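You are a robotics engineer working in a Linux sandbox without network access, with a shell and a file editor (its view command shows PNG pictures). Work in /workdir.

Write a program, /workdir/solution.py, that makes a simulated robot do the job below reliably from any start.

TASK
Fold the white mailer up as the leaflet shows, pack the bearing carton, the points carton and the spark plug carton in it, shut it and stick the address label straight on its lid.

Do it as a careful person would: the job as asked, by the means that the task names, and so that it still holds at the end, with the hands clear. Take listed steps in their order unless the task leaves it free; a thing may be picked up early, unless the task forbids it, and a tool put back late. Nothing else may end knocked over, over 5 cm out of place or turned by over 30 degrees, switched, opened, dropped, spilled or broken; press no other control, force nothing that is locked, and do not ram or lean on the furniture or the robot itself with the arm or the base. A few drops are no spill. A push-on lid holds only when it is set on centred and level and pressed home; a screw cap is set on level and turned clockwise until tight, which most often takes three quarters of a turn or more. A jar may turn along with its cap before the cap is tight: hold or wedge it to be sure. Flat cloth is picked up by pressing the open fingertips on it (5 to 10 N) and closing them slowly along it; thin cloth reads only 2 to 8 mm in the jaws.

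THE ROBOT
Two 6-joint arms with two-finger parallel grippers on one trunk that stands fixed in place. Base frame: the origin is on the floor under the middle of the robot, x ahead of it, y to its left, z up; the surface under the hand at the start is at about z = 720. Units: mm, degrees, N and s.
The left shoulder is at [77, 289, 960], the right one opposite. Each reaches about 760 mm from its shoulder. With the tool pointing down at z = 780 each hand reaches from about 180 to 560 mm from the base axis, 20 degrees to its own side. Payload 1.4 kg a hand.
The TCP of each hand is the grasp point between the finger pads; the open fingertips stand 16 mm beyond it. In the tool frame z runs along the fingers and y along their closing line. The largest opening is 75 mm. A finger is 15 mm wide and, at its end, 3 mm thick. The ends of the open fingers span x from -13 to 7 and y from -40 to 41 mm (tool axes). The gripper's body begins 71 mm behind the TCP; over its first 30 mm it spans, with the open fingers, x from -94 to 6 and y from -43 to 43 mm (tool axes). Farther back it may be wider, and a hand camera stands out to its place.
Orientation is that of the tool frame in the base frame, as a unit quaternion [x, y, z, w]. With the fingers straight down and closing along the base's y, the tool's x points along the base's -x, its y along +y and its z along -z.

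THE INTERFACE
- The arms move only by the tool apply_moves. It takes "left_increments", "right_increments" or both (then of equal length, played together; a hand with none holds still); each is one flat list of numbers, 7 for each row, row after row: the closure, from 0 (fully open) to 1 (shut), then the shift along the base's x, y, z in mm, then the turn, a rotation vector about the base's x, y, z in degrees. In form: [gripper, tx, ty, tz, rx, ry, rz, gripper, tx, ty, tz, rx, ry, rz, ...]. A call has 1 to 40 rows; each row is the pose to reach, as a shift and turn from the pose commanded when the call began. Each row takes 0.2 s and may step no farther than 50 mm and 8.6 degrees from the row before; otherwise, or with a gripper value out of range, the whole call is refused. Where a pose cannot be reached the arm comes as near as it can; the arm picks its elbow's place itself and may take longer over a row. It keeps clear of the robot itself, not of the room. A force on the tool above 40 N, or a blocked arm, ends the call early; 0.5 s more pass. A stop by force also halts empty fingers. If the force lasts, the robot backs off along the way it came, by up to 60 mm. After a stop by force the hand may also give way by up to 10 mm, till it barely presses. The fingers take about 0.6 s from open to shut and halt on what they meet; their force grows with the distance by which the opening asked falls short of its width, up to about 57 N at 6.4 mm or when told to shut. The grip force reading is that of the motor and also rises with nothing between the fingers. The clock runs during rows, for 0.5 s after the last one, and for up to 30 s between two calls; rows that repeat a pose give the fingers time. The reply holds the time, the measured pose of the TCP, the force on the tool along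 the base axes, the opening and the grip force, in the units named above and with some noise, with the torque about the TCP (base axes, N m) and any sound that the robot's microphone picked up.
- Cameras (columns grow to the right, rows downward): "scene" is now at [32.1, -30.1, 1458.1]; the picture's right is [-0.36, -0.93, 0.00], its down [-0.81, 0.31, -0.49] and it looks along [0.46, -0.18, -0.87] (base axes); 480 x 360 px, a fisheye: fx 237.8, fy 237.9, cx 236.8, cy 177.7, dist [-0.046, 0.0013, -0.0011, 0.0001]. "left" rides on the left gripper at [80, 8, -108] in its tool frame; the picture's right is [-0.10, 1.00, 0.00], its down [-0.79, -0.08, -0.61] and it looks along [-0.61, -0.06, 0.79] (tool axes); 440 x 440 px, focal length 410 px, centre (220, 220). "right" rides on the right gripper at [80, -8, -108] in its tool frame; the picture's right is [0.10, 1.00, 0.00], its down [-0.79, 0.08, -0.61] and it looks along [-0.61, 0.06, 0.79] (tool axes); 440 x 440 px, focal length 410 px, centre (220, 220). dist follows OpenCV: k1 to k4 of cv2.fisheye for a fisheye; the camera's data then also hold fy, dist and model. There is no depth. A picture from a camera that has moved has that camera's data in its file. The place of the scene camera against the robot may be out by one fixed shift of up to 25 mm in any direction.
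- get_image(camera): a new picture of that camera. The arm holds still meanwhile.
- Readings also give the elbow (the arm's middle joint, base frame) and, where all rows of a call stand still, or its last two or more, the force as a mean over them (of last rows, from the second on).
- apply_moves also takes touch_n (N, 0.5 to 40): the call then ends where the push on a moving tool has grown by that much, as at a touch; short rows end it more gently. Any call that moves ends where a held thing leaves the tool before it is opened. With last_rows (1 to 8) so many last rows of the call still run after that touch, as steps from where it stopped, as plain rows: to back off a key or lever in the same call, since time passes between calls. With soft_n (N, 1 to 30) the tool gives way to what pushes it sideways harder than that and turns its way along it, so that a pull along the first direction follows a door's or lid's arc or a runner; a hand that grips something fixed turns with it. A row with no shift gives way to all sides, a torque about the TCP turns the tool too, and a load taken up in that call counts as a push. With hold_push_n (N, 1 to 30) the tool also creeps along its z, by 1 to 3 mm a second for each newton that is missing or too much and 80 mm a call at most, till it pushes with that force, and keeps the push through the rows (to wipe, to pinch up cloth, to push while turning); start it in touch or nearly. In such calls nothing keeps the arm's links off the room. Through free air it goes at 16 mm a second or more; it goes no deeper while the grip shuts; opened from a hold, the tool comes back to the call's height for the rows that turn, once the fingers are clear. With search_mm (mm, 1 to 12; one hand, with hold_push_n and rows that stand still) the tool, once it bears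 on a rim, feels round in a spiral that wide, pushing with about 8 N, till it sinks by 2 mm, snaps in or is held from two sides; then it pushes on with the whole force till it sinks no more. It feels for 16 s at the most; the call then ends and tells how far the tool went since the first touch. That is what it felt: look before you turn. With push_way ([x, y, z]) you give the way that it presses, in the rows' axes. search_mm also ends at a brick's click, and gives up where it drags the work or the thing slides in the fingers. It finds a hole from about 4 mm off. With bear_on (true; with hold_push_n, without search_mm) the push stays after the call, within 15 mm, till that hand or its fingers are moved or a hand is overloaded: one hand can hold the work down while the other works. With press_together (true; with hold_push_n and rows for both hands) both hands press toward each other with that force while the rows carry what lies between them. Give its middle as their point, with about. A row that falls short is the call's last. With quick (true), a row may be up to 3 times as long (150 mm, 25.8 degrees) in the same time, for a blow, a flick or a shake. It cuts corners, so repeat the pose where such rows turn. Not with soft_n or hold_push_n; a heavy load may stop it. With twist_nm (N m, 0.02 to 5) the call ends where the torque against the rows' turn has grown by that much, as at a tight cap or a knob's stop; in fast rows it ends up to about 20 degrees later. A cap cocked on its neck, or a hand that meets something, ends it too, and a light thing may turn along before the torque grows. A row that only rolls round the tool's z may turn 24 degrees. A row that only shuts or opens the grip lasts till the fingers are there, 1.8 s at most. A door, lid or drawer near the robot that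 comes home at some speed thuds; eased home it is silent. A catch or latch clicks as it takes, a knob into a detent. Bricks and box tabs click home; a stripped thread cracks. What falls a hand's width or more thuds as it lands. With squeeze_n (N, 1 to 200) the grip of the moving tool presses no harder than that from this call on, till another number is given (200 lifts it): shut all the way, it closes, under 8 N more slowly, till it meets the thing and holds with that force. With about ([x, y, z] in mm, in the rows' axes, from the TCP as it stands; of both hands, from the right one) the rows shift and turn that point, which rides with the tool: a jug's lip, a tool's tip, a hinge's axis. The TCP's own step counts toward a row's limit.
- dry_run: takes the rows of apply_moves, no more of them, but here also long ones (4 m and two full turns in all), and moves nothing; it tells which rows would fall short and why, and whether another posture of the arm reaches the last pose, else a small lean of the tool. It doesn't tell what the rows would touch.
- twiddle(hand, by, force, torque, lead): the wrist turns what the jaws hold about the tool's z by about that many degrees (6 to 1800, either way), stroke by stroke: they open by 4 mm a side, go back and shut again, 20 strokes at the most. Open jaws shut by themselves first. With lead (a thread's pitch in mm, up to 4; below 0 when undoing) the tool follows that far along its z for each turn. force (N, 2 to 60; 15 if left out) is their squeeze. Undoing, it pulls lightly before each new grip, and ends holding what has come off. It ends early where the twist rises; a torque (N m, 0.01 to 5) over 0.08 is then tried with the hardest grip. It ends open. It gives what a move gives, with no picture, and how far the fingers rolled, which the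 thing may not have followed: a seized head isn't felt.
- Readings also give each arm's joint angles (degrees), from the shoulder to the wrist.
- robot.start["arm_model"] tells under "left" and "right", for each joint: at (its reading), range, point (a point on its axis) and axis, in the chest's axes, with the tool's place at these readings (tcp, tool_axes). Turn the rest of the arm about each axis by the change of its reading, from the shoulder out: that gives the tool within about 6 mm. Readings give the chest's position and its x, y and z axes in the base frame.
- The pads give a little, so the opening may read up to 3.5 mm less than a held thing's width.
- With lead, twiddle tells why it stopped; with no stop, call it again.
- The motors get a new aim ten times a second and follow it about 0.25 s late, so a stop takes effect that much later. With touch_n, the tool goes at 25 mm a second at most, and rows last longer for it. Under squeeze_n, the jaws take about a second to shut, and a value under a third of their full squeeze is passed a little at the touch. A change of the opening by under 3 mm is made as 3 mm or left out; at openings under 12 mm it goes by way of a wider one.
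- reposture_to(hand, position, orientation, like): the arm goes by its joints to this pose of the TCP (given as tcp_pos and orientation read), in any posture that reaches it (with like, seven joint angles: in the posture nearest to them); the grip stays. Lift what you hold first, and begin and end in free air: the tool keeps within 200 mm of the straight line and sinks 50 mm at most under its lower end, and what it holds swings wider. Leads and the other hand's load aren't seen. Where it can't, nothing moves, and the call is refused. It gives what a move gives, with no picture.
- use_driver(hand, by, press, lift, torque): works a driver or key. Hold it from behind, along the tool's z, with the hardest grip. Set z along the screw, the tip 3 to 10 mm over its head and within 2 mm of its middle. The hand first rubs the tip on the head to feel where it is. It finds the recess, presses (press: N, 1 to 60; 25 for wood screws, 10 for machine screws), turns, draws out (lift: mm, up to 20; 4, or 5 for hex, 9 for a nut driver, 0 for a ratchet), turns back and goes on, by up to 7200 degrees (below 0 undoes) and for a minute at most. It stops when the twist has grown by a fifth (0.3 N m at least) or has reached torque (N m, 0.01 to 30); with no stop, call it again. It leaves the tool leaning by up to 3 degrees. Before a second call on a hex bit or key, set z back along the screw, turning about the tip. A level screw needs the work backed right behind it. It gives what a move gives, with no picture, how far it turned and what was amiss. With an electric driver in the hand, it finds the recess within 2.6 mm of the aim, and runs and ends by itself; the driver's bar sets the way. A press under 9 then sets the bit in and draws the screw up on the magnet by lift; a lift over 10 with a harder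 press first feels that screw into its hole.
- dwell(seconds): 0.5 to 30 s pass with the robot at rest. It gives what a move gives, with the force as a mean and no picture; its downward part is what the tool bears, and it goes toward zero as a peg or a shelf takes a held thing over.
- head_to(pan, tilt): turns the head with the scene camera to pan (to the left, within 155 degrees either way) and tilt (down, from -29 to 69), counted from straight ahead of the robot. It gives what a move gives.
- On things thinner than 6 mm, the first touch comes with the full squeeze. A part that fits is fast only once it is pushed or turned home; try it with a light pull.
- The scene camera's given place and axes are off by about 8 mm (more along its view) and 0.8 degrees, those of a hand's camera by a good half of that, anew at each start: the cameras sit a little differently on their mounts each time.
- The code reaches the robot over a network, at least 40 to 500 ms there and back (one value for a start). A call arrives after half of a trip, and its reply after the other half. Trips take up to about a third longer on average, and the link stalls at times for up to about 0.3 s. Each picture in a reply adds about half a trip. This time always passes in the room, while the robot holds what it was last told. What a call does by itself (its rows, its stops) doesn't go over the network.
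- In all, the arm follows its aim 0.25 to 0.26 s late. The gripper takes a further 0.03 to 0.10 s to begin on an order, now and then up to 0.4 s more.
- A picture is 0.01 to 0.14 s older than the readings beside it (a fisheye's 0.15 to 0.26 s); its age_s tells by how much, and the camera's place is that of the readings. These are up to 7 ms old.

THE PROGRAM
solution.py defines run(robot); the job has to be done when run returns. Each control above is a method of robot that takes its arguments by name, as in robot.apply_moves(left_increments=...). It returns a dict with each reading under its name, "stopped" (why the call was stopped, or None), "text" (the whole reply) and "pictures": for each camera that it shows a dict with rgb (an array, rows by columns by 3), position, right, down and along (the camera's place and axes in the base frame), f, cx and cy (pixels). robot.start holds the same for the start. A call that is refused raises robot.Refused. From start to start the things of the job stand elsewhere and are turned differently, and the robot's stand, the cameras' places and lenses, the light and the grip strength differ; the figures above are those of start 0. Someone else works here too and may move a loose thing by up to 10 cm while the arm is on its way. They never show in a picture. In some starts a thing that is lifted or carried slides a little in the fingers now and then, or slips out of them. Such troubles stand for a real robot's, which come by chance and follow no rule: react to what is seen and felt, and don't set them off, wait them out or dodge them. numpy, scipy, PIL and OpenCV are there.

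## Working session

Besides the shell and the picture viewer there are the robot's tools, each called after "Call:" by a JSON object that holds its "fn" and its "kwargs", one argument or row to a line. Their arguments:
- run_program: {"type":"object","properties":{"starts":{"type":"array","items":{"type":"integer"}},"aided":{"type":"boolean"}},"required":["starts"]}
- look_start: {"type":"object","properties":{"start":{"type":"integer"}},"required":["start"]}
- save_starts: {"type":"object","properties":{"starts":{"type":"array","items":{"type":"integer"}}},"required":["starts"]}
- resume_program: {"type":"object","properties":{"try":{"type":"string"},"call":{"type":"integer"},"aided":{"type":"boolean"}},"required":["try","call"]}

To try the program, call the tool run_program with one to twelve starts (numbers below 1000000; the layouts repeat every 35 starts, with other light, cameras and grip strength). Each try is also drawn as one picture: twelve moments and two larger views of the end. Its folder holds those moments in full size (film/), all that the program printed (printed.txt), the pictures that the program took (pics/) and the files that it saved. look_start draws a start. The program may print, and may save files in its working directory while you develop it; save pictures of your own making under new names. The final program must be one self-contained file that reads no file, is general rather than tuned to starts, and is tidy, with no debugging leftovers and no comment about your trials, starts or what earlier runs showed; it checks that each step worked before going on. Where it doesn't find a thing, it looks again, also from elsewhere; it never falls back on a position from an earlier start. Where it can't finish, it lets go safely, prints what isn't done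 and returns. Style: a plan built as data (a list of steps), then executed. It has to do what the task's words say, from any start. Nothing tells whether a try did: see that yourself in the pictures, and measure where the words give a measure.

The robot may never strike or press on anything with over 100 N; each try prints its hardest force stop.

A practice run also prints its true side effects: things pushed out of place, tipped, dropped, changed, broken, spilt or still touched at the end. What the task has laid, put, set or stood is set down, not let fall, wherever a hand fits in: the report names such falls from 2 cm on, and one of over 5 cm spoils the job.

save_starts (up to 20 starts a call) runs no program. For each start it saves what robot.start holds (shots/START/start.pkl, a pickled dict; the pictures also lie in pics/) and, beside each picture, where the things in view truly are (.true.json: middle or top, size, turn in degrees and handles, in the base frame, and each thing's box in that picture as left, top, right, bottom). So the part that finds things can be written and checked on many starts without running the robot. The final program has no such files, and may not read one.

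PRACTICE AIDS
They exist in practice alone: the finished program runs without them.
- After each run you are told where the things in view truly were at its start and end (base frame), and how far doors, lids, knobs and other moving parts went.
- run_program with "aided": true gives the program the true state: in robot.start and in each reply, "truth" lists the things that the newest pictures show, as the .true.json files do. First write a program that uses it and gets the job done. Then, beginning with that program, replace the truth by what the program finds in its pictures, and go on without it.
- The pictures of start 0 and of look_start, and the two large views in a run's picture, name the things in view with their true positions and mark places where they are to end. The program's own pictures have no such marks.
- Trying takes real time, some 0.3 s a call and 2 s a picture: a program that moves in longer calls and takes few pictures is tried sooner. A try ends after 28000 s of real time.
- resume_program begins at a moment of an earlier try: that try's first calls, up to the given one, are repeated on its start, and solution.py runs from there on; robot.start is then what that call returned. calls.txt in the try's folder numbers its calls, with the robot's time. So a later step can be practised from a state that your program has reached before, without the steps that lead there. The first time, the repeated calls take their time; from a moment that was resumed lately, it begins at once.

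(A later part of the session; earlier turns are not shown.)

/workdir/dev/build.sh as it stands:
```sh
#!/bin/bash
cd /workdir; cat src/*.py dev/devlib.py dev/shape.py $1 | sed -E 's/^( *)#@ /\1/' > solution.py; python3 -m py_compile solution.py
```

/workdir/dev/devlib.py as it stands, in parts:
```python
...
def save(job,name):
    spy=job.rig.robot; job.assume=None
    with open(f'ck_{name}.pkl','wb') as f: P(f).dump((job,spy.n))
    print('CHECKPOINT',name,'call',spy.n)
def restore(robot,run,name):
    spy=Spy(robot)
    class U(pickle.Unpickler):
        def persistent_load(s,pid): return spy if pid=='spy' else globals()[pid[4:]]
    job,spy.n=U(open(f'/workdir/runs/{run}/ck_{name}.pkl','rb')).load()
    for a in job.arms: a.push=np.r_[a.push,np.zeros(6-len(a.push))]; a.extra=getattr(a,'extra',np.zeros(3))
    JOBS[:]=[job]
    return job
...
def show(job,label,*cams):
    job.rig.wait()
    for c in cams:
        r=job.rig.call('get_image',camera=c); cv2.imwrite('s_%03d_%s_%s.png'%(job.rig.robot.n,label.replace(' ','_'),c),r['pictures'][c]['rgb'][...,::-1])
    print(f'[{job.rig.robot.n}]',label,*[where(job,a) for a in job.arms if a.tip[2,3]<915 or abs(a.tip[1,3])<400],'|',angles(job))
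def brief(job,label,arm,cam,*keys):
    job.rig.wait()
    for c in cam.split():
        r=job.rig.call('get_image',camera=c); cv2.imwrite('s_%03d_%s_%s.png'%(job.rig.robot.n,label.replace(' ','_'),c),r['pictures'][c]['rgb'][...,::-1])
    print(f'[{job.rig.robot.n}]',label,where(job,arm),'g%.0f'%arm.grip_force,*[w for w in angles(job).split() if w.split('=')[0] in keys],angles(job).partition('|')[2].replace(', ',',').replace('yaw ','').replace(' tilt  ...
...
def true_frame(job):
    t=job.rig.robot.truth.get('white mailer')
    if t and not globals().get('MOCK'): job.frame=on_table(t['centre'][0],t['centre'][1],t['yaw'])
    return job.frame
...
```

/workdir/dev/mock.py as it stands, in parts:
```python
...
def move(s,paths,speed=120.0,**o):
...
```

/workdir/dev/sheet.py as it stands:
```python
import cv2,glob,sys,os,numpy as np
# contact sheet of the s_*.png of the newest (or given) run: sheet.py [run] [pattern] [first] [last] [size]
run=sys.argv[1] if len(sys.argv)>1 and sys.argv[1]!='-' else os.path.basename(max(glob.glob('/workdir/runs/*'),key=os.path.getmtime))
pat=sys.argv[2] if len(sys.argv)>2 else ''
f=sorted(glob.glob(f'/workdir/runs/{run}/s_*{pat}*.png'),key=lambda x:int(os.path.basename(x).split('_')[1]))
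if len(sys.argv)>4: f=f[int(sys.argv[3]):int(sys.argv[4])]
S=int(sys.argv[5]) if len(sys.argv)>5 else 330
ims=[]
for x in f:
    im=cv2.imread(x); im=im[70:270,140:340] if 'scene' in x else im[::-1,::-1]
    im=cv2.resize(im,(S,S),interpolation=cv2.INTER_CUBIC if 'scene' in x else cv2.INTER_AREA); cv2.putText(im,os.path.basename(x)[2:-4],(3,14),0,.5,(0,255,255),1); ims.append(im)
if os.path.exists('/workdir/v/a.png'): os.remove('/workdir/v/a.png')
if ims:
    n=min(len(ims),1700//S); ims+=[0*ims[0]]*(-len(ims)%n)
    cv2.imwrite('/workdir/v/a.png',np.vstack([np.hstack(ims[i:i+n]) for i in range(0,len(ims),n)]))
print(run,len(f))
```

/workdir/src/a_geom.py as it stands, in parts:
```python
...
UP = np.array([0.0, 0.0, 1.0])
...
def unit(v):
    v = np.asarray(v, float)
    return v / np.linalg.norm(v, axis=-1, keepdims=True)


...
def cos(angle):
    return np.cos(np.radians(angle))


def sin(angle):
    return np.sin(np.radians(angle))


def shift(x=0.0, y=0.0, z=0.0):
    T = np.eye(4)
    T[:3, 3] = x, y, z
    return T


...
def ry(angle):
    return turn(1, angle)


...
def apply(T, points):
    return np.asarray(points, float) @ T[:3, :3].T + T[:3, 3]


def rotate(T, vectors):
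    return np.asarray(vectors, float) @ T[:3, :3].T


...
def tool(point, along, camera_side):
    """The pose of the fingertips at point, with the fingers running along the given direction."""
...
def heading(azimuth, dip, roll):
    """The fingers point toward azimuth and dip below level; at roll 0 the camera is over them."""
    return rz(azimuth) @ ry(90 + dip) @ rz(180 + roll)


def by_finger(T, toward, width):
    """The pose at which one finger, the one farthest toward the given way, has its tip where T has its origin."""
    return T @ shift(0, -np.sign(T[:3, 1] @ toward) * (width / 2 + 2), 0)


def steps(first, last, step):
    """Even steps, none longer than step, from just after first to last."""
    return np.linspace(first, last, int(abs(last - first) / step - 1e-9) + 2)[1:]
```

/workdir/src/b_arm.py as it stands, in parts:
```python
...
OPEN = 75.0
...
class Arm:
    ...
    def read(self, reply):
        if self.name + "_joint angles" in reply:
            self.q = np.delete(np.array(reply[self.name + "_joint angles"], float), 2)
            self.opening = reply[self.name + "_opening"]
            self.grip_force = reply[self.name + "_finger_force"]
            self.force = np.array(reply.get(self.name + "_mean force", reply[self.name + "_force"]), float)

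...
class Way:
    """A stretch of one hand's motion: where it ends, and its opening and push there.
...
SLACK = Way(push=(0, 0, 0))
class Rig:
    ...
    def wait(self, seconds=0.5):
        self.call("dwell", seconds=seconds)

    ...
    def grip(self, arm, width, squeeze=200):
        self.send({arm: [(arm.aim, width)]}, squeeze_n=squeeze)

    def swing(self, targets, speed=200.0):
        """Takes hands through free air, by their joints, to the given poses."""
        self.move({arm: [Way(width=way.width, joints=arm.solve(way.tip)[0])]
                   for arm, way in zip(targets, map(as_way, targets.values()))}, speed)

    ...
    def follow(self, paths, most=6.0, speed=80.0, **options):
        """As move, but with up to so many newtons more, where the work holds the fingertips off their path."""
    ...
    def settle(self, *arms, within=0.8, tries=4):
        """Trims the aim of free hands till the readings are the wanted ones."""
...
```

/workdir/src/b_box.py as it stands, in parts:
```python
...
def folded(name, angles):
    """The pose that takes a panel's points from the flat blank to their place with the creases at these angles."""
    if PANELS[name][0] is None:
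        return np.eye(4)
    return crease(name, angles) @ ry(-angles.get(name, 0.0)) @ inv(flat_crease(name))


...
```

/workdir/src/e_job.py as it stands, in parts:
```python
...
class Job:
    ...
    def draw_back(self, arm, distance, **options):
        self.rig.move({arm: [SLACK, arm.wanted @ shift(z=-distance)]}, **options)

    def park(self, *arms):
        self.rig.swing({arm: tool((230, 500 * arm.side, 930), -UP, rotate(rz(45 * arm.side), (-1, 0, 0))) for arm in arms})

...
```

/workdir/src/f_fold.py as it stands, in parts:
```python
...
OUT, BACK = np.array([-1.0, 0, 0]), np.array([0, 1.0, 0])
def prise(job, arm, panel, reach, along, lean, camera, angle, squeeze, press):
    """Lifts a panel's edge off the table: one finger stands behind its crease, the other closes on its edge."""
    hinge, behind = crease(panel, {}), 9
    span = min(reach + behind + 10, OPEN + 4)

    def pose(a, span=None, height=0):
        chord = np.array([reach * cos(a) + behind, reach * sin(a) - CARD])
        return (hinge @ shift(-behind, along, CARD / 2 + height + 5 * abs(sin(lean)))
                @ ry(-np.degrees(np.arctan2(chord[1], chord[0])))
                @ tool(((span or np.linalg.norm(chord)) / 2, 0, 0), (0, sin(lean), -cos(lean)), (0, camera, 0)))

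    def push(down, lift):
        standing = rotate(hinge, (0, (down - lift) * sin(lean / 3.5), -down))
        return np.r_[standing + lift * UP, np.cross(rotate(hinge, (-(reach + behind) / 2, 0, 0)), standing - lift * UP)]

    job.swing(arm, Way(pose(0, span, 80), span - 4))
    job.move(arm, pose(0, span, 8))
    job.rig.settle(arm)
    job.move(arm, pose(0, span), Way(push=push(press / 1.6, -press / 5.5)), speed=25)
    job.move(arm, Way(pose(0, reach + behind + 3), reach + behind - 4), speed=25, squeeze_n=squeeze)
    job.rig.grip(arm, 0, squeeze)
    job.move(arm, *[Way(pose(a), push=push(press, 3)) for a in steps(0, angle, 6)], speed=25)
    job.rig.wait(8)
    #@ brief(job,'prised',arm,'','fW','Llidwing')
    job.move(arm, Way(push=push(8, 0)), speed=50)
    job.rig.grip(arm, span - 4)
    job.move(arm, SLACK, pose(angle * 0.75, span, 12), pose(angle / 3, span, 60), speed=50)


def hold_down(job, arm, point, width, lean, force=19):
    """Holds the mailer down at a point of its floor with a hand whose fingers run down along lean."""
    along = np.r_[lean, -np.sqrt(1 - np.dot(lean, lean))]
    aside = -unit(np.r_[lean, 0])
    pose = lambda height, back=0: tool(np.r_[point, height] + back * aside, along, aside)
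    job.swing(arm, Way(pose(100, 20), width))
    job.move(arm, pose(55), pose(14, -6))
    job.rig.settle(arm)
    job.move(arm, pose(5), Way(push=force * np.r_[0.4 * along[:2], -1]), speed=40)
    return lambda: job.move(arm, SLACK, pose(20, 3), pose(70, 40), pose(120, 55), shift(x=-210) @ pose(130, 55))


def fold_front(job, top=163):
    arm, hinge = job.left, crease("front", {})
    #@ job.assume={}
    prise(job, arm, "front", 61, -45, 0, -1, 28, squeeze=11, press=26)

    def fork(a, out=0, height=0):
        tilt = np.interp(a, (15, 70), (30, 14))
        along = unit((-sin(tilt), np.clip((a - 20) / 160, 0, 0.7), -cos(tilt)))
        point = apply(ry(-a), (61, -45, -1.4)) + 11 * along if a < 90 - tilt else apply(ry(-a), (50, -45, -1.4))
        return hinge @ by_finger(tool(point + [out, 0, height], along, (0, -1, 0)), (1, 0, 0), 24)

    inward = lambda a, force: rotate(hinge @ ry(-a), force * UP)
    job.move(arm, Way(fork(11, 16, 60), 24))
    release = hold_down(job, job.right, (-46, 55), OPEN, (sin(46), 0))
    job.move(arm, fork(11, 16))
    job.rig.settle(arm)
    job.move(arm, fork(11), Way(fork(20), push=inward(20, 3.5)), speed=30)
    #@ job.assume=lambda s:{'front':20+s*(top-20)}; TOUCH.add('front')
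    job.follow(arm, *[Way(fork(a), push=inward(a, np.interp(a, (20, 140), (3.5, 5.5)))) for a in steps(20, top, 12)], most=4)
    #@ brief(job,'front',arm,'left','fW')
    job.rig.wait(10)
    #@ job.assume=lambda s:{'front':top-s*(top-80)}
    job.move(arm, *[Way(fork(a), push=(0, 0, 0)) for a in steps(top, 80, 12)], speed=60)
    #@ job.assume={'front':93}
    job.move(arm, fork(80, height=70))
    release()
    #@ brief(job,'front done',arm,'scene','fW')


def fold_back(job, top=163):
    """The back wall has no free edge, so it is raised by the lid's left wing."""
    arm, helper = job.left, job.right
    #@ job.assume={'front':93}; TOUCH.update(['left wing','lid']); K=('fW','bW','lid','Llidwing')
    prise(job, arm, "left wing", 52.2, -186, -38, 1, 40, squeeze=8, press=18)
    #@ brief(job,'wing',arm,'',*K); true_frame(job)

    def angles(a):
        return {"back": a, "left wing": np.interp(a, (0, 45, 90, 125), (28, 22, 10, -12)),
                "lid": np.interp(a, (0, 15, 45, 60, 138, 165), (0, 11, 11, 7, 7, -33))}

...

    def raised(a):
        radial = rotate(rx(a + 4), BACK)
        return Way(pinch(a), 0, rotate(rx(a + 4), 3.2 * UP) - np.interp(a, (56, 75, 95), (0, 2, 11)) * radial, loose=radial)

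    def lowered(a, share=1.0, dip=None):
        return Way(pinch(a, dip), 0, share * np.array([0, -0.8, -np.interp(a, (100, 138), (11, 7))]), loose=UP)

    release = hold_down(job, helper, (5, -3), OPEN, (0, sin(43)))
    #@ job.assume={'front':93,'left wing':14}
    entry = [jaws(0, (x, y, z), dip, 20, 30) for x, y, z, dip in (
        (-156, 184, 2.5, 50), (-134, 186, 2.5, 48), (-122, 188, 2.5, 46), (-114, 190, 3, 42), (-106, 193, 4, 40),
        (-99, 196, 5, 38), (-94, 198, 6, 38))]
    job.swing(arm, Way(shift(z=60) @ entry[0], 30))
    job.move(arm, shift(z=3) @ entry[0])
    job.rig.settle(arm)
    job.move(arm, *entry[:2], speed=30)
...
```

View /workdir/v/a.png

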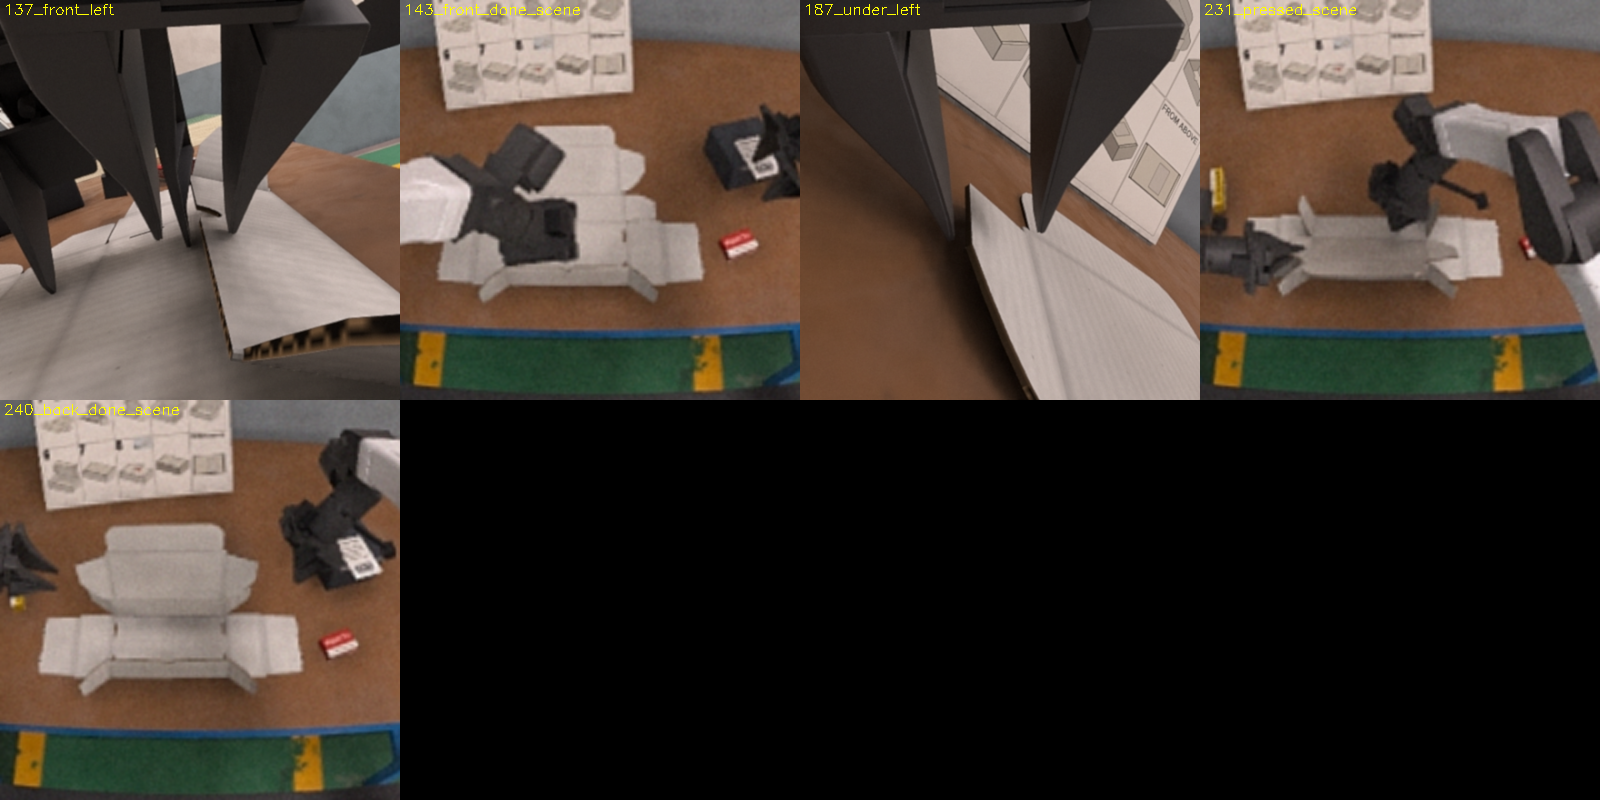

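```bash
cd /workdir; cat >> src/f_fold.py <<'E'
STANDING = {"front": 90, "back": 90}


def fold_ears(job, arm, first=-55, top=145):
    """Sweeps the two ears at the arm's side into the mailer with shut fingers."""
    #@ K=('LfE','LbE','RfE','RbE','bW','fW'); sd=arm.name; TOUCH.update([sd+' front ear',sd+' back ear']); base={**STANDING,'lid':-9,sd+' front ear':-40,sd+' back ear':-40}
    for name, y, azimuths in (("left front ear", -95, (50, 20, 20)), ("left back ear", 95, (-30, 0, 35))):
        def stick(a, back=0):
            point = apply(folded(name, {**STANDING, name: a}), (-142, y, -6))
            return shift(*point) @ heading(np.interp(a, (-55, 0, 135), azimuths), 42, 65) @ shift(z=-back)

        #@ job.assume=base; nm=name.replace('left',sd)
        job.move(arm, Way(shift(-190, 0, 110) @ heading(0, 42, 65), 0), stick(first, 90), stick(first))
        #@ job.assume=lambda s:{**base,nm:-40+s*(top+40)}
        job.follow(arm, *map(stick, steps(first, top, 15)), most=3)
        job.rig.wait(8)
        #@ brief(job,name[5:],arm,arm.name,*K); base[nm]=80; job.assume=base
        job.move(arm, *[Way(stick(a), push=(0, 0, 0)) for a in (115, 90, 65)], stick(65, 80))


def fold_side(job, arm):
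    """Raises the side wall at the arm's side over the ears, rolls it over them and clicks its tabs home."""
    def angles(outer, roll):
        return {**STANDING, "left outer": outer, "left top": roll / 2, "left inner": roll / 2}

    def on_wall(outer, roll, x, z):
        return apply(folded("left inner", angles(outer, roll)), (x, 0, z))

    def jaws(point, tilt, lean=0):
        return tool(point, (sin(tilt) * cos(lean), sin(lean), -cos(tilt) * cos(lean)), -BACK)

    def edge(outer, out=0, height=0, press=0):
        point = on_wall(outer, min(outer / 3, 5), -231.8 - out, 0.5)
        radial = unit(point - [-103, 0, 0])
        return Way(by_finger(jaws(point + height * UP, 8), OUT, 27), 30,
                   press * (rotate(ry(outer), 0.4 * min(outer / 12, 1) * UP) - radial), loose=radial * (press > 0))

    def stick(outer, roll, reach=48, width=0, force=0):
        T = jaws(on_wall(outer, roll, -171 - reach, -2), np.interp(outer + roll, (15, 90, 180), (45, 30, 5)),
                 np.interp(outer + roll, (40, 120), (0, 28)))
        return Way(T @ shift(0, np.sign(T[:3, 1] @ OUT) * width / 2, 0), width,
                   rotate(folded("left inner", angles(outer, roll)), force * UP))

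    def astride(roll, force):
        inner, outer = -98 + 49 * sin(roll), -108
        return Way(jaws(((inner + outer) / 2, -4, 65 + 49 * cos(roll)), np.interp(roll, (100, 130), (8, 0)), 28),
                   inner - outer, -force * UP)

    #@ K=[k.replace('L',arm.name[0].upper()) for k in ('LoutW','LWtop','LinW','LfE','LbE','bW','fW')]; sd=arm.name; TOUCH.update([sd+' inner',sd+' outer',sd+' top'])
    #@ A=lambda f,p:{k.replace('left',sd):v for k,v in {**angles(f,p),'lid':-9,'left front ear':85,'left back ear':85}.items()}; job.assume=A(0,0)
    job.move(arm, edge(0, 7, 70), edge(0, 7, 8))
    job.rig.settle(arm)
    job.move(arm, edge(0, 7), Way(push=-2 * UP), edge(0).tip, Way(push=(4.5, 0, -1.5)), speed=25)
    #@ job.assume=lambda s:A(44*s,5)
    job.follow(arm, *[edge(a, press=4.5) for a in (2, 5, 10, 16, 23, 30, 37, 44)], most=3, speed=50)
    job.rig.wait(5)
    #@ brief(job,'44',arm,'',*K); job.assume=A(14,0)
    job.move(arm, edge(30, 2, press=1), edge(22, 12), speed=60)
    job.move(arm, stick(8, 0, 85), stick(8, 0), speed=80)
    #@ job.assume=lambda s:A(20+70*s,10)
    job.follow(arm, *[stick(a, 10, force=1.8) for a in (*range(15, 90, 10), 90)], most=4)
    #@ brief(job,'up',arm,'',*K); job.assume=lambda s:A(90,10+90*s)
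    job.follow(arm, *[stick(90, a, 45, np.interp(a, (20, 90), (0, 56)), 4) for a in range(15, 96, 10)], most=5)
    #@ brief(job,'over',arm,arm.name,*K); save(job,'over'+sd); job.assume=lambda s:A(90,100+45*s)
    job.follow(arm, *[astride(a, np.interp(a, (105, 135), (4, 7))) for a in steps(98, 147, 7)], most=6)
    #@ brief(job,'147',arm,arm.name,*K); job.assume=lambda s:A(90,145+30*s)
    job.follow(arm, *[astride(a, 6) for a in steps(147, 171, 8)], most=6)
    #@ brief(job,'171',arm,arm.name,*K); job.assume=A(90,180)
    job.move(arm, Way(jaws((-100, -4, 16), 0, 28), push=-4 * UP))
    job.rig.grip(arm, 0)
    job.rig.wait(2)
    #@ brief(job,'squeezed',arm,arm.name,*K); save(job,'sq'+sd)
    job.move(arm, SLACK)
    job.rig.grip(arm, 30)
    job.draw_back(arm, 90)
    #@ brief(job,'side done',arm,'scene',*K)


E
cat > dev/x.py <<'E'
def run(robot):
    job=restore(robot,'046_start18','FB')
    rig,L,R=job.rig,job.left,job.right
    job.assume={**STANDING,'lid':-9}
    release=hold_down(job,R,(-55,3),36,(0,sin(43)))
    fold_ears(job,L); save(job,'ears')
    fold_side(job,L); release(); save(job,'left'); show(job,'end','scene')
E
dev/build.sh dev/x.py && python3 dev/mock.py 35
```

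```text
  m3 line 848: [r front:plate@85 2] [r right front ear:plate@84 3]
  m4 line 974: [r front:plate@85 2] [r right front ear:plate@84 3] [l AIMROOM@[ -1.  15. 171. -43.  64.  83.] 4] [l ROOM 1] [l DECK 0] [l left front ear:f2@20 2]
  m5 line 976: [l left front ear:f2@23 5] [r front:plate@85 2] [r right front ear:plate@84 3] [l front:f1@42 4]
-- front ear
  m6 line 979: [r front:plate@85 2] [r right front ear:plate@84 3]
  m7 line 974: [r front:plate@85 2] [r right front ear:plate@84 3] [l AIMROOM@[ -1.  89.  12. 113.  53. -20.] -25] [l ROOM -9] [l left wing:plate@73 0] UNREACHABLE {'left': (-104, [4.0, 94.0, 13.0, 103.0, 50.0, -13.0])}
  m8 line 976: [l AIMROOM@[  3.  95.  12. 102.  49. -11.] -14] [l left wing:plate@73 0] [l ROOM 2] [r front:plate@85 2] [r right front ear:plate@84 3] [l left back ear:f2@20 -1] [l left front ear:f1@45 2] UNREACHABLE {'left': (-5, [-1.0, 94.0, 13.0, 85.0, 45.0, 12.0])}
-- back ear
  m9 line 979: [l left front ear:f1@32 2] [l left back ear:f1@20 -1] [r front:plate@85 2] [r right front ear:plate@84 3]
  m10 line 1012: [r front:plate@85 2] [r right front ear:plate@84 3]
  m11 line 1014: [r front:plate@85 2] [r right front ear:plate@84 3]
  m12 line 1016: [r front:plate@85 2] [r right front ear:plate@84 3] [l left wing:f2@60 6]
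-- 44
  m13 line 1019: [r front:plate@85 2] [r right front ear:plate@84 3]
  m14 line 1020: [r front:plate@85 2] [r right front ear:plate@84 3]
  m15 line 1022: [r front:plate@85 2] [r right front ear:plate@84 3]
-- up
  m16 line 1024: [r front:plate@85 2] [r right front ear:plate@84 3]
-- over
  m17 line 1026: [r front:plate@85 2] [r right front ear:plate@84 3] [l left outer:f1@21 3] [l left top:f1@34 3]
-- 147
  m18 line 1028: [l left outer:f1@30 3] [l left top:f1@41 3] [r front:plate@85 2] [r right front ear:plate@84 3]
-- 171
  m19 line 1030: [l left outer:f1@34 4] [l left top:f2@39 4] [r front:plate@85 2] [r right front ear:plate@84 3]
-- squeezed
  m20 line 1034: [l left back ear:f1@21 -1] [l left top:f2@41 -1] [r front:plate@85 2] [r right front ear:plate@84 3]
  m21 line 1036: [r front:plate@85 2] [r right front ear:plate@84 3]
-- side done
  m22 line 1192: [r front:plate@85 2] [r right front ear:plate@84 3]
-- end
```

```bash
cd /workdir; sed -i 's/(-30, 0, 35)/(0, 0, 35)/; s/(50, 20, 20)/(25, 20, 20)/; s/first=-55/first=-50/' src/f_fold.py; dev/build.sh dev/x.py && python3 dev/mock.py 35 | sed -E 's/\[r (front|right front ear):plate@[0-9]+ -?[0-9]\]//g' | head -9
```

```text
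  m3 line 848:  
  m4 line 974:  
  m5 line 976:   [l left front ear:f2@21 2] [l front:f1@42 4]
-- front ear
  m6 line 979:  
  m7 line 974:   [l AIMROOM@[-7. 88. 12. 90. 44. 14.] -2] [l ROOM 9] UNREACHABLE {'left': (-12, [-7.0, 87.0, 13.0, 91.0, 45.0, 13.0])}
  m8 line 976: [l AIMROOM@[-1. 86. 27. 69. 44. 23.] 3]   [l left back ear:f1@22 -1] [l left front ear:f1@45 2] [l left wing:plate@73 3]
-- back ear
  m9 line 979: [l left front ear:f1@32 2] [l left back ear:f1@20 -1]  
```

```bash
cd /workdir; sed -i 's/(0, 0, 35)/(20, 0, 35)/; s/heading(np.interp(a, (-55, 0, 135), azimuths), 42, 65)/heading(np.interp(a, (-50, 0, 135), azimuths), np.interp(a, (-50, 0), (48, 42)), 65)/' src/f_fold.py; dev/build.sh dev/x.py && python3 dev/mock.py 35 | sed -E 's/\[r (front|right front ear):plate@[0-9]+ -?[0-9]\]//g' | head -9
```

```text
  m3 line 848:  
  m4 line 974:  
  m5 line 976:   [l left front ear:f2@22 4] [l front:f1@42 4]
-- front ear
  m6 line 979:  
  m7 line 974:  
  m8 line 976:   [l left back ear:f1@22 -0] [l left front ear:f1@32 2] [l left wing:plate@73 3]
-- back ear
  m9 line 979: [l left front ear:f1@32 2] [l left back ear:f1@20 -1]  
```

Call:
{"fn": "resume_program", "kwargs": {
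  "try": "046_start18",
  "call": 240,
  "aided": true
}}

```text
start 18: the program ran to its end; ended at 652 s after 118 calls; force stops 0; side effects: none; picture: runs/047_start18/film.png
truly, at the start (base frame, mm): white mailer middle [434.0, 31.0, 721.0], turned -88.0 degrees; bearing carton middle [612.0, 225.0, 729.0], turned 66.0 degrees; white mailer inside top [438.0, 31.0, 723.0], turned -88.0 degrees; points carton middle [446.0, -271.0, 730.0], turned -70.0 degrees; spark plug carton middle [565.0, 334.0, 732.0], turned -166.0 degrees; address label middle [598.0, -321.0, 795.0], turned -72.0 degrees; white mailer right front ear middle [347.0, -100.0, 721.0], turned to -0.0 degrees (shut 90.0, open 0.0); white mailer front wall middle [342.0, 28.0, 721.0], turned to 0.0 degrees (shut 90.0, open 0.0); white mailer right outer wall middle [438.0, -103.0, 721.0], turned to 0.0 degrees (shut 90.0, open 0.0); white mailer right wall top middle [439.0, -137.0, 721.0], turned to 0.0 degrees (shut 90.0, open 0.0); white mailer right inner wall middle [440.0, -171.0, 721.0], turned to 0.0 degrees (shut 90.0, open 0.0); white mailer left front ear middle [339.0, 155.0, 721.0], turned to -0.0 degrees (shut 90.0, open 0.0); white mailer right back ear middle [529.0, -94.0, 721.0], turned to 0.0 degrees (shut 90.0, open 0.0); white mailer left inner wall middle [428.0, 232.0, 721.0], turned to 0.0 degrees (shut 90.0, open 0.0); white mailer back wall middle [526.0, 33.0, 721.0], turned to -0.0 degrees (shut 90.0, open 0.0); white mailer left outer wall middle [430.0, 164.0, 721.0], turned to 0.0 degrees (shut 90.0, open 0.0)
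truly, at the end (base frame, mm): white mailer middle [456.0, 33.0, 721.0], turned -91.0 degrees; bearing carton middle [395.0, 443.0, 729.0], turned 40.0 degrees; white mailer inside top [460.0, 33.0, 723.0], turned -91.0 degrees; points carton middle [446.0, -271.0, 730.0], turned -70.0 degrees; address label middle [598.0, -321.0, 795.0], turned -72.0 degrees; white mailer left front ear middle [419.0, 137.0, 754.0], turned to 83.2 degrees (shut 90.0, open 0.0); white mailer left outer wall middle [458.0, 167.0, 722.0], turned to 0.0 degrees (shut 90.0, open 0.0); white mailer front wall middle [390.0, 34.0, 751.0], turned to 81.8 degrees (shut 90.0, open 0.0); white mailer left lid wing middle [531.0, 146.0, 843.0], turned to 2.2 degrees (shut 90.0, open 0.0); white mailer left wall top middle [459.0, 201.0, 722.0], turned to 0.1 degrees (shut 90.0, open 0.0); white mailer left inner wall middle [459.0, 234.0, 722.0], turned to -0.0 degrees (shut 90.0, open 0.0); white mailer left back ear middle [537.0, 153.0, 750.0], turned to -37.0 degrees (shut 90.0, open 0.0); white mailer right inner wall middle [452.0, -168.0, 722.0], turned to -0.0 degrees (shut 90.0, open 0.0); white mailer lid middle [529.0, 32.0, 841.0], turned to -8.7 degrees (shut 90.0, open 0.0); white mailer right wall top middle [452.0, -135.0, 722.0], turned to 0.0 degrees (shut 90.0, open 0.0); white mailer back wall middle [518.0, 32.0, 752.0], turned to 88.4 degrees (shut 90.0, open 0.0)
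truly, parts that move: white mailer right front ear turns from 90 (shut) to 0 (open) degrees: -0 at the start, -72.5 to -0 on the way, -38.4 at the end; white mailer front wall turns from 90 (shut) to 0 (open) degrees: 0 at the start, 0 to 159.2 on the way, 81.8 at the end; white mailer right outer wall turns from 90 (shut) to 0 (open) degrees: 0 at the start, 0 to 0.1 on the way, 0 at the end; white mailer right wall top turns from 90 (shut) to 0 (open) degrees: 0 at the start, 0 to 0 on the way, 0 at the end; white mailer right inner wall turns from 90 (shut) to 0 (open) degrees: 0 at the start, 0 to 0 on the way, -0 at the end; white mailer left front ear turns from 90 (shut) to 0 (open) degrees: -0 at the start, -72.5 to 140.2 on the way, 83.2 at the end; white mailer right back ear turns from 90 (shut) to 0 (open) degrees: 0 at the start, -69.3 to 0 on the way, -36.6 at the end; white mailer left inner wall turns from 90 (shut) to 0 (open) degrees: 0 at the start, -0.5 to 7.3 on the way, -0 at the end
[269] front ear l [-69.8 -29.8  34.8] F[-0.6  2.  -1.2] w0 g42 bW=91 fW=82 LbE=-37 LfE=140 RbE=-37 RfE=-41  [454,31,721] -91
[287] back ear l [-67.9  39.6  40.6] F[-0.7 -0.8  1.1] w0 g42 bW=88 fW=82 LbE=-37 LfE=83 RbE=-37 RfE=-41  [455,31,721] -91
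CHECKPOINT ears call 288
[308] 44 l [-161.    -0.1   85.1] F[-0.   0.2 -1.1] w30 g0 bW=88 fW=82 LfE=83 LinW=0 LoutW=0 LWtop=0  [455,31,721] -91
[320] up l [-99.7   1.6 113.4] F[ 0.3  1.9 -0.6] w0 g40 bW=88 fW=82 LbE=-37 LfE=83 LoutW=0  [455,31,721] -91
[331] over l [-89.5   0.9  61.2] F[-1.3 -1.6  0.3] w56 g0 bW=88 fW=82 LbE=-37 LfE=83 LoutW=0 LWtop=0  [455,31,721] -91
CHECKPOINT overleft call 331
[340] 147 l [-87.3  -5.7  22.6] F[0.8 0.  0.6] w36 g0 bW=88 fW=82 LbE=-37 LfE=83 LinW=0 LoutW=0 LWtop=0  [455,31,721] -91
[345] 171 l [-101.4   -5.8   15. ] F[-0.  -0.3  0.8] w17 g0 bW=88 fW=82 LbE=-37 LfE=83 LinW=0 LoutW=0 LWtop=0  [455,31,721] -91
[350] squeezed l [-97.5 -12.6   5.7] F[1.8 0.5 3.3] w2 g55 bW=88 fW=82 LbE=-37 LfE=87 LinW=0 LoutW=0 LWtop=0  [455,33,721] -91
CHECKPOINT sqleft call 350
[355] side done l [-101.3  -44.4   97.4] F[ 0.6  1.9 -0.5] w30 g0 bW=88 fW=82 LfE=83 LoutW=0 LWtop=0  [456,33,721] -91
CHECKPOINT left call 356
[358] end l [-101.4  -45.8   96.7] F[ 0.6  1.3 -0.6] w30 r [266.7 -55.1 126.5] F[-0.5  1.3 -0.6] w36 | bW=88 fW=82 LbE=-37 LfE=83 LinW=0 Llidwing=2 LoutW=0 LWtop=0 lid=-9 RinW=0 RWtop=0 | [456, 33, 721] yaw -91 tilt 0
```

```bash
cd /workdir; sed -n '1,48p' runs/047_start18/moves.txt | cut -c1-90; python3 dev/sheet.py - '' 0 3 400
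```

```text
241 r want[ 55. -17. 100.] miss[ 2. -6. -6.] push[0. 0. 0.] w36 g0
242 r want[55.  9. 14.] miss[ 7. -8. -5.] push[0. 0. 0.] w36 g0
251 r want[55.  3.  5.] miss[ 1. -0. -1.] push[  0.    5.2 -19. ] w36 g0
253 l want[-121.  -99.   35.] miss[-4. -9. -4.] push[0. 0. 0.] w0 g42
254 l want[-130.  -92.   35.] miss[-5. -0. -4.] push[ 1.1  1.  -0.4] w0 g42
255 l want[-137.  -83.   35.] miss[-3.  8. -1.] push[1.9 1.  0. ] w0 g42
256 l want[-141.  -73.   35.] miss[2. 2. 2.] push[2.1 0.3 0.3] w0 g43
257 l want[-143.  -62.   35.] miss[ 3. -2.  3.] push[ 1.5 -0.   0.4] w0 g42
258 l want[-141.  -50.   35.] miss[ 3. -2.  3.] push[1.  0.1 0.1] w0 g42
259 l want[-137.  -40.   35.] miss[ 1. -6.  0.] push[ 0.6  0.3 -0.2] w0 g42
260 l want[-130.  -31.   35.] miss[-1. -8. -3.] push[ 0.7  1.  -0.5] w0 g42
261 l want[-121.  -24.   35.] miss[-1.  2. -0.] push[ 1.2  1.9 -0.6] w0 g42
262 l want[-111.  -20.   35.] miss[-1.  5. -0.] push[ 1.3  1.6 -0.6] w0 g42
263 l want[-100.  -19.   35.] miss[-1.  6.  1.] push[ 1.3  1.1 -0.4] w0 g42
264 l want[-89. -20.  35.] miss[-1.  1.  0.] push[ 1.4  0.5 -0.3] w0 g43
265 l want[-78. -25.  35.] miss[-1.  1. -1.] push[ 1.6  0.4 -0.4] w0 g42
266 l want[-70. -31.  35.] miss[-1.  2. -1.] push[ 1.5  0.3 -0.2] w0 g42
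270 l want[-180.  -47.   88.] miss[-1.  2. -2.] push[0. 0. 0.] w0 g42
271 l want[-121.   98.   35.] miss[ 0. -5. -1.] push[0. 0. 0.] w0 g43
272 l want[-130.   92.   35.] miss[-2.  7.  1.] push[ 0.2  0.6 -0.2] w0 g42
273 l want[-137.   83.   35.] miss[-0.  1. -0.] push[ 0.2 -0.1 -0.1] w0 g42
274 l want[-141.   72.   35.] miss[-0.  1.  0.] push[ 0.2 -0.2 -0. ] w0 g42
275 l want[-143.   61.   35.] miss[  0.  -8. -10.] push[ 0.2 -0.3 -0. ] w0 g42
276 l want[-141.   50.   35.] miss[-2. -1. -3.] push[-0.2  0.4  1.1] w0 g42
277 l want[-137.   40.   35.] miss[-1. -1. -2.] push[0.  0.5 1.4] w0 g43
278 l want[-130.   31.   35.] miss[0. 1. 3.] push[0.1 0.5 1.7] w0 g43
279 l want[-121.   24.   35.] miss[ 1. -0.  3.] push[0.1 0.5 1.3] w0 g42
280 l want[-111.   20.   35.] miss[-0.  0.  3.] push[0.2 0.6 0.8] w0 g42
281 l want[-100.   19.   35.] miss[ 1. -2.  1.] push[0.5 0.7 0.3] w0 g43
282 l want[-89.  20.  35.] miss[-0. -1. -1.] push[0.6 1.  0.1] w0 g42
283 l want[-78.  24.  35.] miss[0. 3. 1.] push[0.6 1.1 0.1] w0 g43
284 l want[-70.  31.  35.] miss[2. 5. 6.] push[0.5 0.8 0.2] w0 g42
288 l want[-181.    9.   88.] miss[-2. -1. -5.] push[0. 0. 0.] w0 g42
289 l want[-223.   -0.   11.] miss[-1. -5.  0.] push[0. 0. 0.] w30 g0
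298 l want[-216.   -0.    3.] miss[8. 1. 1.] push[ 4.5 -0.  -1.5] w30 g1
299 l want[-216.   -0.    8.] miss[ 8.  1. -4.] push[ 4.5 -0.1 -0.1] w30 g2
300 l want[-216.   -0.   16.] miss[ 8.  1. -0.] push[ 4.6 -0.2  0.8] w30 g2
301 l want[-214.   -0.   29.] miss[ 8.  0. -1.] push[ 4.7 -0.3  0.8] w30 g1
302 l want[-210.   -0.   43.] miss[ 8.  0. -2.] push[ 4.7 -0.3  0.2] w30 g1
303 l want[-204.   -0.   58.] miss[27. -4. -2.] push[ 4.6 -0.3 -0.5] w30 g0
304 l want[-197.   -0.   72.] miss[25. -3. -8.] push[ 3.5  0.  -2.8] w30 g0
305 l want[-188.   -0.   85.] miss[ 19.   0. -11.] push[ 2.7  0.3 -3.7] w30 g0
306 l want[-177.   -0.   96.] miss[ 16.   0. -12.] push[ 2.2  0.2 -4. ] w30 g0
309 l want[-216.   -0.   61.] miss[ 3. -1.  1.] push[0. 0. 0.] w30 g0
310 l want[-218.   -0.   14.] miss[ 0. -4. -4.] push[0. 0. 0.] w0 g40
311 l want[-213.   -0.   37.] miss[5. 3. 8.] push[0.5 0.3 2.3] w0 g40
312 l want[-206.   -0.   55.] miss[ 6. -1.  5.] push[0.5 0.1 1.2] w0 g40
313 l want[-195.   -0.   72.] miss[ 2. -0.  1.] push[-0.   0.1  0.5] w0 g39
047_start18 3
```

View /workdir/v/a.png

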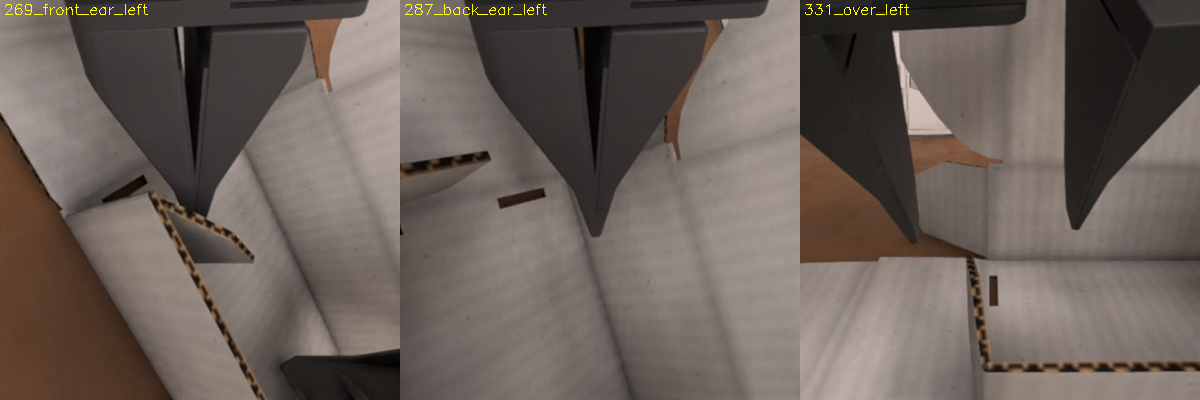

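```bash
cd /workdir; python3 - <<'E'
p='src/f_fold.py'; s=open(p).read()
s=s.replace("def fold_front(job, top=163):","def fold_front(job, top=155):").replace("def fold_back(job, top=163):","def fold_back(job, top=155):")
s=s.replace("(-46, 55), OPEN, (sin(46), 0))","(-50, 55), OPEN, (sin(42), 0))")
s=s.replace("for a in steps(20, top, 12)], most=4)","for a in (*steps(20, top, 10), top)], most=8)")
s=s.replace("(0, 15, 45, 60, 138, 165), (0, 11, 11, 7, 7, -33)","(0, 15, 45, 60, 138, 165), (0, 11, 11, 7, 7, -30)")
s=s.replace("""#@ brief(job,'prised',arm,'','fW','Llidwing')""","""#@ brief(job,'prised',arm,'','fW','Llidwing','LinW','LWtop','RinW','RWtop')""")
a=s.index("    def edge(outer"); b=s.index("    def stick(outer")
s=s[:a]+s[b:]
a=s.index("    job.move(arm, edge(0, 7, 70)"); b=s.index("    #@ job.assume=lambda s:A(20+70*s,10)")
s=s[:a]+'''    entry = lambda x, height=0: Way(jaws((x, 0, 4 + height), 45), 0)
    job.move(arm, entry(-245, 80), entry(-245, 4))
    job.rig.settle(arm)
    job.move(arm, entry(-212), speed=40)
    #@ brief(job,'under',arm,'',*K)
'''+s[b:]
s=s.replace("job.assume=A(0,0)","job.assume=A(0,26)").replace("A(20+70*s,10)","A(90*s,30)")
s=s.replace("*[stick(a, 10, force=1.8) for a in (*range(15, 90, 10), 90)], most=4)","*[stick(a, 32, 44, force=1.8) for a in (0, 5, *range(10, 91, 10))], most=4)")
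s=s.replace("stick(90, a, 45, np.interp(a, (20, 90), (0, 56)), 4) for a in range(15, 96, 10)]","stick(90, a, 45, np.interp(a, (30, 90), (0, 56)), 4) for a in range(40, 96, 9)]").replace("A(90,10+90*s)","A(90,35+60*s)")
s=s.replace("first=-50, top=145","first=-45, top=135").replace("sd+' front ear':-40,sd+' back ear':-40}","sd+' front ear':-22,sd+' back ear':-22}").replace("nm:-40+s*(top+40)","nm:-30+s*(top+30)")
s=s.replace('''def hold_down(''','''def prise_side(job, arm):
    prise(job, arm, "left inner", 59.2, 0, 0, 1, 58, squeeze=11, press=22)
    #@ brief(job,'side prised',arm,'scene','LinW','LWtop','RinW','RWtop')


def hold_down(''')
open(p,'w').write(s)
E
cat > dev/x.py <<'E'
def run(robot):
    job=restore(robot,'046_start18','clear')
    rig,L,R=job.rig,job.left,job.right
    job.assume={}
    prise_side(job,R); true_frame(job); job.park(R); prise_side(job,L); true_frame(job); save(job,'prised')
    fold_front(job); true_frame(job); save(job,'F')
    fold_back(job); job.park(L,R); show(job,'FB','scene'); true_frame(job); save(job,'FB')
    job.assume={**STANDING,'lid':-6,'right top':13,'right inner':13}
    release=hold_down(job,R,(-40,15),36,sin(40)*np.array([cos(20),sin(20)])); brief(job,'hold',R,'scene','fW','bW'); true_frame(job)
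    job.swing(L,Way(shift(-190, 0, 110) @ heading(0, 42, 65), 0))
    fold_ears(job,L); save(job,'ears')
    fold_side(job,L); release(); save(job,'left'); show(job,'end','scene')
E
dev/build.sh dev/x.py && python3 dev/mock.py 35 | sed -E 's/\[l left wing:f[12]@[0-9]+ -?[0-9]\]//g' | grep -vE ': *$'
```

```text
  m5 line 832: [r ROOM -17] [r LOAD@87mm -13] [r AIMROOM@[ 36. 100.  15.  90. 126.  54.] -2] UNREACHABLE {'right': (-18, [36.0, 94.0, 13.0, 103.0, 131.0, 50.0])}
-- prised
  m6 line 835: [r AIMROOM@[ 36.  97.  13.  98. 129.  52.] -10] [r LOAD@80mm -12] [r ROOM -17]
  m7 line 837: [r AIMROOM@[ 36.  95.  13. 102. 131.  51.] -14] [r ROOM -17] UNREACHABLE {'right': (1, [34.0, 76.0, 43.0, 84.0, 127.0, 45.0])}
-- side prised
  m13 line 832: [l LOAD@94mm -15] [l ROOM 2] UNREACHABLE {'left': (-7, [29.0, 82.0, 37.0, 95.0, 135.0, 39.0])}
-- prised
  m14 line 835: [l LOAD@87mm -14] [l ROOM 2] [l AIMROOM@[ 29.  86.  37.  88. 131.  41.] -0]
  m15 line 837: [l AIMROOM@[ 29.  83.  36.  95. 135.  39.] -7] [l table 8] [l ROOM 2] UNREACHABLE {'left': (1, [28.0, 76.0, 46.0, 87.0, 132.0, 35.0])}
-- side prised
  m20 line 832: [l LOAD@75mm -12]
-- prised
  m29 line 875: [r front:f1@48 4]
-- front
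  m30 line 879: [r front:f1@45 4]
-- front done
-- prised
-- wing
  m41 line 851: [r front:plate@78 6]
  m42 line 853: [r front:plate@78 0]
  m43 line 923: [r front:plate@78 0]
  m44 line 924: [r front:plate@78 0]
  m45 line 926: [r front:plate@78 0]
-- under
  m47 line 930: [r front:plate@78 0]  [l left wing:plate@73 4]
  m48 line 932:  [r front:plate@78 0]
-- pinch
  m49 line 936: [r front:plate@78 0] 
  m50 line 938:  [r front:plate@78 0] [r front:f1@66 3]
-- 138
  m54 line 949: [r back:f1@-0 3] [r back:f2@-0 -1]
-- pressed
-- returned
-- back done
-- FB
  m63 line 851: [r lid:plate@84 -1] [r tuck:plate@84 4] [r tuck:wrist@159 -0]
  m64 line 853: [r lid:plate@81 -1] [r tuck:wrist@157 -0]
-- hold
  m65 line 1190: [r lid:plate@81 -1] [r tuck:wrist@157 -0]
  m66 line 979: [r lid:plate@73 0] [r tuck:wrist@161 0] [l left front ear:f2@23 1]
  m67 line 981: [l left front ear:f2@22 2] [r lid:plate@73 0] [r tuck:wrist@161 0]
-- front ear
  m68 line 984: [r lid:plate@73 0] [r tuck:wrist@161 0]
  m69 line 979: [r lid:plate@73 0] [r tuck:wrist@161 0] [l left back ear:f1@27 -0]
  m70 line 981: [l left back ear:f1@24 -0] [r lid:plate@73 0] [r tuck:wrist@161 0] [l left front ear:f1@51 2]
-- back ear
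  m71 line 984: [l left front ear:f1@32 2] [l left back ear:f2@21 -1] [r lid:plate@73 0] [r tuck:wrist@161 0]
  m72 line 1012: [r lid:plate@73 0] [r tuck:wrist@161 0]
  m73 line 1014: [r lid:plate@73 0] [r tuck:wrist@161 0] [l left inner:f2@24 -1]
-- under
  m74 line 1017: [l left inner:f2@26 1] [r lid:plate@73 0] [r tuck:wrist@161 0]
-- up
  m75 line 1019: true 18 f2/plate [r lid:plate@73 0] [r tuck:wrist@161 0]
-- over
  m76 line 1021: true 19 f2/plate [r lid:plate@73 0] [r tuck:wrist@161 0] [l left outer:f1@21 3] [l left top:f1@34 3]
-- 147
  m77 line 1023: [l left outer:f1@30 3] [l left top:f1@41 3] [r lid:plate@73 0] [r tuck:wrist@161 0]
-- 171
  m78 line 1025: [l left outer:f1@34 4] [l left top:f2@39 4] [r lid:plate@73 0] [r tuck:wrist@161 0]
-- squeezed
  m79 line 1029: [l left back ear:f1@21 -1] [l left top:f1@41 -1] [r lid:plate@73 0] [r tuck:wrist@161 0]
  m80 line 1031: [r lid:plate@73 0] [r tuck:wrist@161 0]
-- side done
  m81 line 1192: [r lid:plate@73 0] [r tuck:wrist@161 0]
-- end
```

```bash
cd /workdir; python3 - <<'E'
p='src/f_fold.py'; s=open(p).read()
s=s.replace('''prise(job, arm, "left inner", 59.2, 0, 0, 1, 58,''','''prise(job, arm, "right inner", 59.2, 0, 0, -1, 58,''')
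s=s.replace("(5, -3), OPEN, (0, sin(43))","(5, 0), OPEN, (0, sin(38))")
open(p,'w').write(s)
p='dev/x.py'; s=open(p).read()
s=s.replace("(-40,15),36,sin(40)*np.array([cos(20),sin(20)])","(-52,2),36,(0,sin(35))").replace("true_frame(job); job.park(R); prise_side(job,L);","true_frame(job); job.park(R); prise_side(job,L); job.move(L,Way(shift(0,-60,130)@heading(0,90,90)));")
open(p,'w').write(s)
E
dev/build.sh dev/x.py && python3 dev/mock.py 35 | sed -E 's/\[l left wing:f[12]@[0-9]+ -?[0-9]\]//g' | grep -vE ': *$'
```

```text
  m1 line 826: [r ROOM -2] [r AIMROOM@[54. 82. 12. 84. 94. 57.] 0]
  m2 line 827: [r AIMROOM@[54. 83. 12. 82. 94. 57.] 0] [r ROOM -2] UNREACHABLE {'right': (-139, [54.0, 88.0, 13.0, 78.0, 93.0, 57.0])}
  m3 line 829: [r AIMROOM@[54. 93. 14. 74. 95. 57.] 0] [r ROOM -2] UNREACHABLE {'right': (-139, [54.0, 88.0, 13.0, 77.0, 93.0, 57.0])}
  m4 line 830: [r AIMROOM@[54. 95. 15. 73. 96. 56.] 0] [r ROOM -2] UNREACHABLE {'right': (-136, [54.0, 88.0, 13.0, 77.0, 93.0, 56.0])}
  m5 line 832: [r AIMROOM@[54. 95. 15. 73. 94. 56.] 0] [r ROOM -3] [r LOAD@154mm -10] UNREACHABLE {'right': (1, [46.0, 87.0, 21.0, 39.0, 64.0, 56.0])}
-- prised
  m6 line 835: [r LOAD@141mm -9]
  m7 line 837: [r table 8] [r ROOM -3] [r AIMROOM@[51. 81. 13. 71. 83. 55.] 0] UNREACHABLE {'right': (-86, [51.0, 82.0, 13.0, 70.0, 82.0, 55.0])}
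-- side prised
  m8 line 761: [r AIMROOM@[49. 79. 15. 70. 83. 53.] 0] [r ROOM -2]
  m9 line 826: [l AIMROOM@[49. 83. 12. 91. 94. 48.] -3] [l ROOM 10]
  m10 line 827: [l AIMROOM@[49. 84. 12. 89. 94. 48.] -1] [l ROOM 10] UNREACHABLE {'left': (-117, [49.0, 88.0, 13.0, 84.0, 94.0, 47.0])}
  m11 line 829: [l AIMROOM@[49. 94. 14. 78. 95. 48.] 0] UNREACHABLE {'left': (-116, [49.0, 89.0, 13.0, 83.0, 94.0, 47.0])}
  m12 line 830: [l AIMROOM@[48. 96. 15. 76. 95. 47.] 0] UNREACHABLE {'left': (-114, [49.0, 89.0, 13.0, 84.0, 94.0, 47.0])}
  m13 line 832: [l AIMROOM@[48. 95. 15. 75. 94. 47.] 0] UNREACHABLE {'left': (1, [41.0, 86.0, 21.0, 53.0, 69.0, 44.0])}
-- prised
  m15 line 837: [l table 8] [l AIMROOM@[46. 81. 12. 78. 83. 45.] 0] UNREACHABLE {'left': (-65, [45.0, 82.0, 13.0, 77.0, 82.0, 45.0])}
-- side prised
  m16 line 1185: [l AIMROOM@[44. 72. 30. 70. 83. 43.] 5]
  m21 line 832: [l LOAD@75mm -12]
-- prised
  m30 line 875: [r front:f1@48 4]
-- front
  m31 line 879: [r front:f1@45 4]
-- front done
-- prised
-- wing
  m43 line 853: [r front:plate@81 4]
  m44 line 923: [r front:plate@81 4]
  m45 line 924: [r front:plate@81 4]
  m46 line 926: [r front:plate@81 4]
-- under
  m48 line 930: [r front:plate@81 4]  [l left wing:plate@73 4]
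  m49 line 932:  [r front:plate@81 4]
-- pinch
  m50 line 936: [r front:plate@81 4] 
  m51 line 938:  [r front:plate@81 4]
-- 138
  m55 line 949: [r back:f1@-0 3] [r back:f2@-0 -1]
-- pressed
-- returned
-- back done
-- FB
-- hold
  m67 line 979: [l left front ear:f2@23 1]
  m68 line 981: [l left front ear:f2@22 2]
-- front ear
  m70 line 979: [l left back ear:f1@27 -0]
  m71 line 981: [l left back ear:f1@24 -0] [l left front ear:f1@51 2]
-- back ear
  m72 line 984: [l left front ear:f1@32 2] [l left back ear:f2@21 -1]
  m74 line 1014: [l left inner:f2@24 -1]
-- under
  m75 line 1017: [l left inner:f2@26 1]
-- up
-- over
  m77 line 1021: [l left outer:f1@21 3] [l left top:f1@34 3]
-- 147
  m78 line 1023: [l left outer:f1@30 3] [l left top:f1@41 3]
-- 171
  m79 line 1025: [l left outer:f1@34 4] [l left top:f2@39 4]
-- squeezed
  m80 line 1029: [l left back ear:f1@21 -1] [l left top:f1@41 -1]
-- side done
  m82 line 1192: cmd 35 plate/plate
-- end
```

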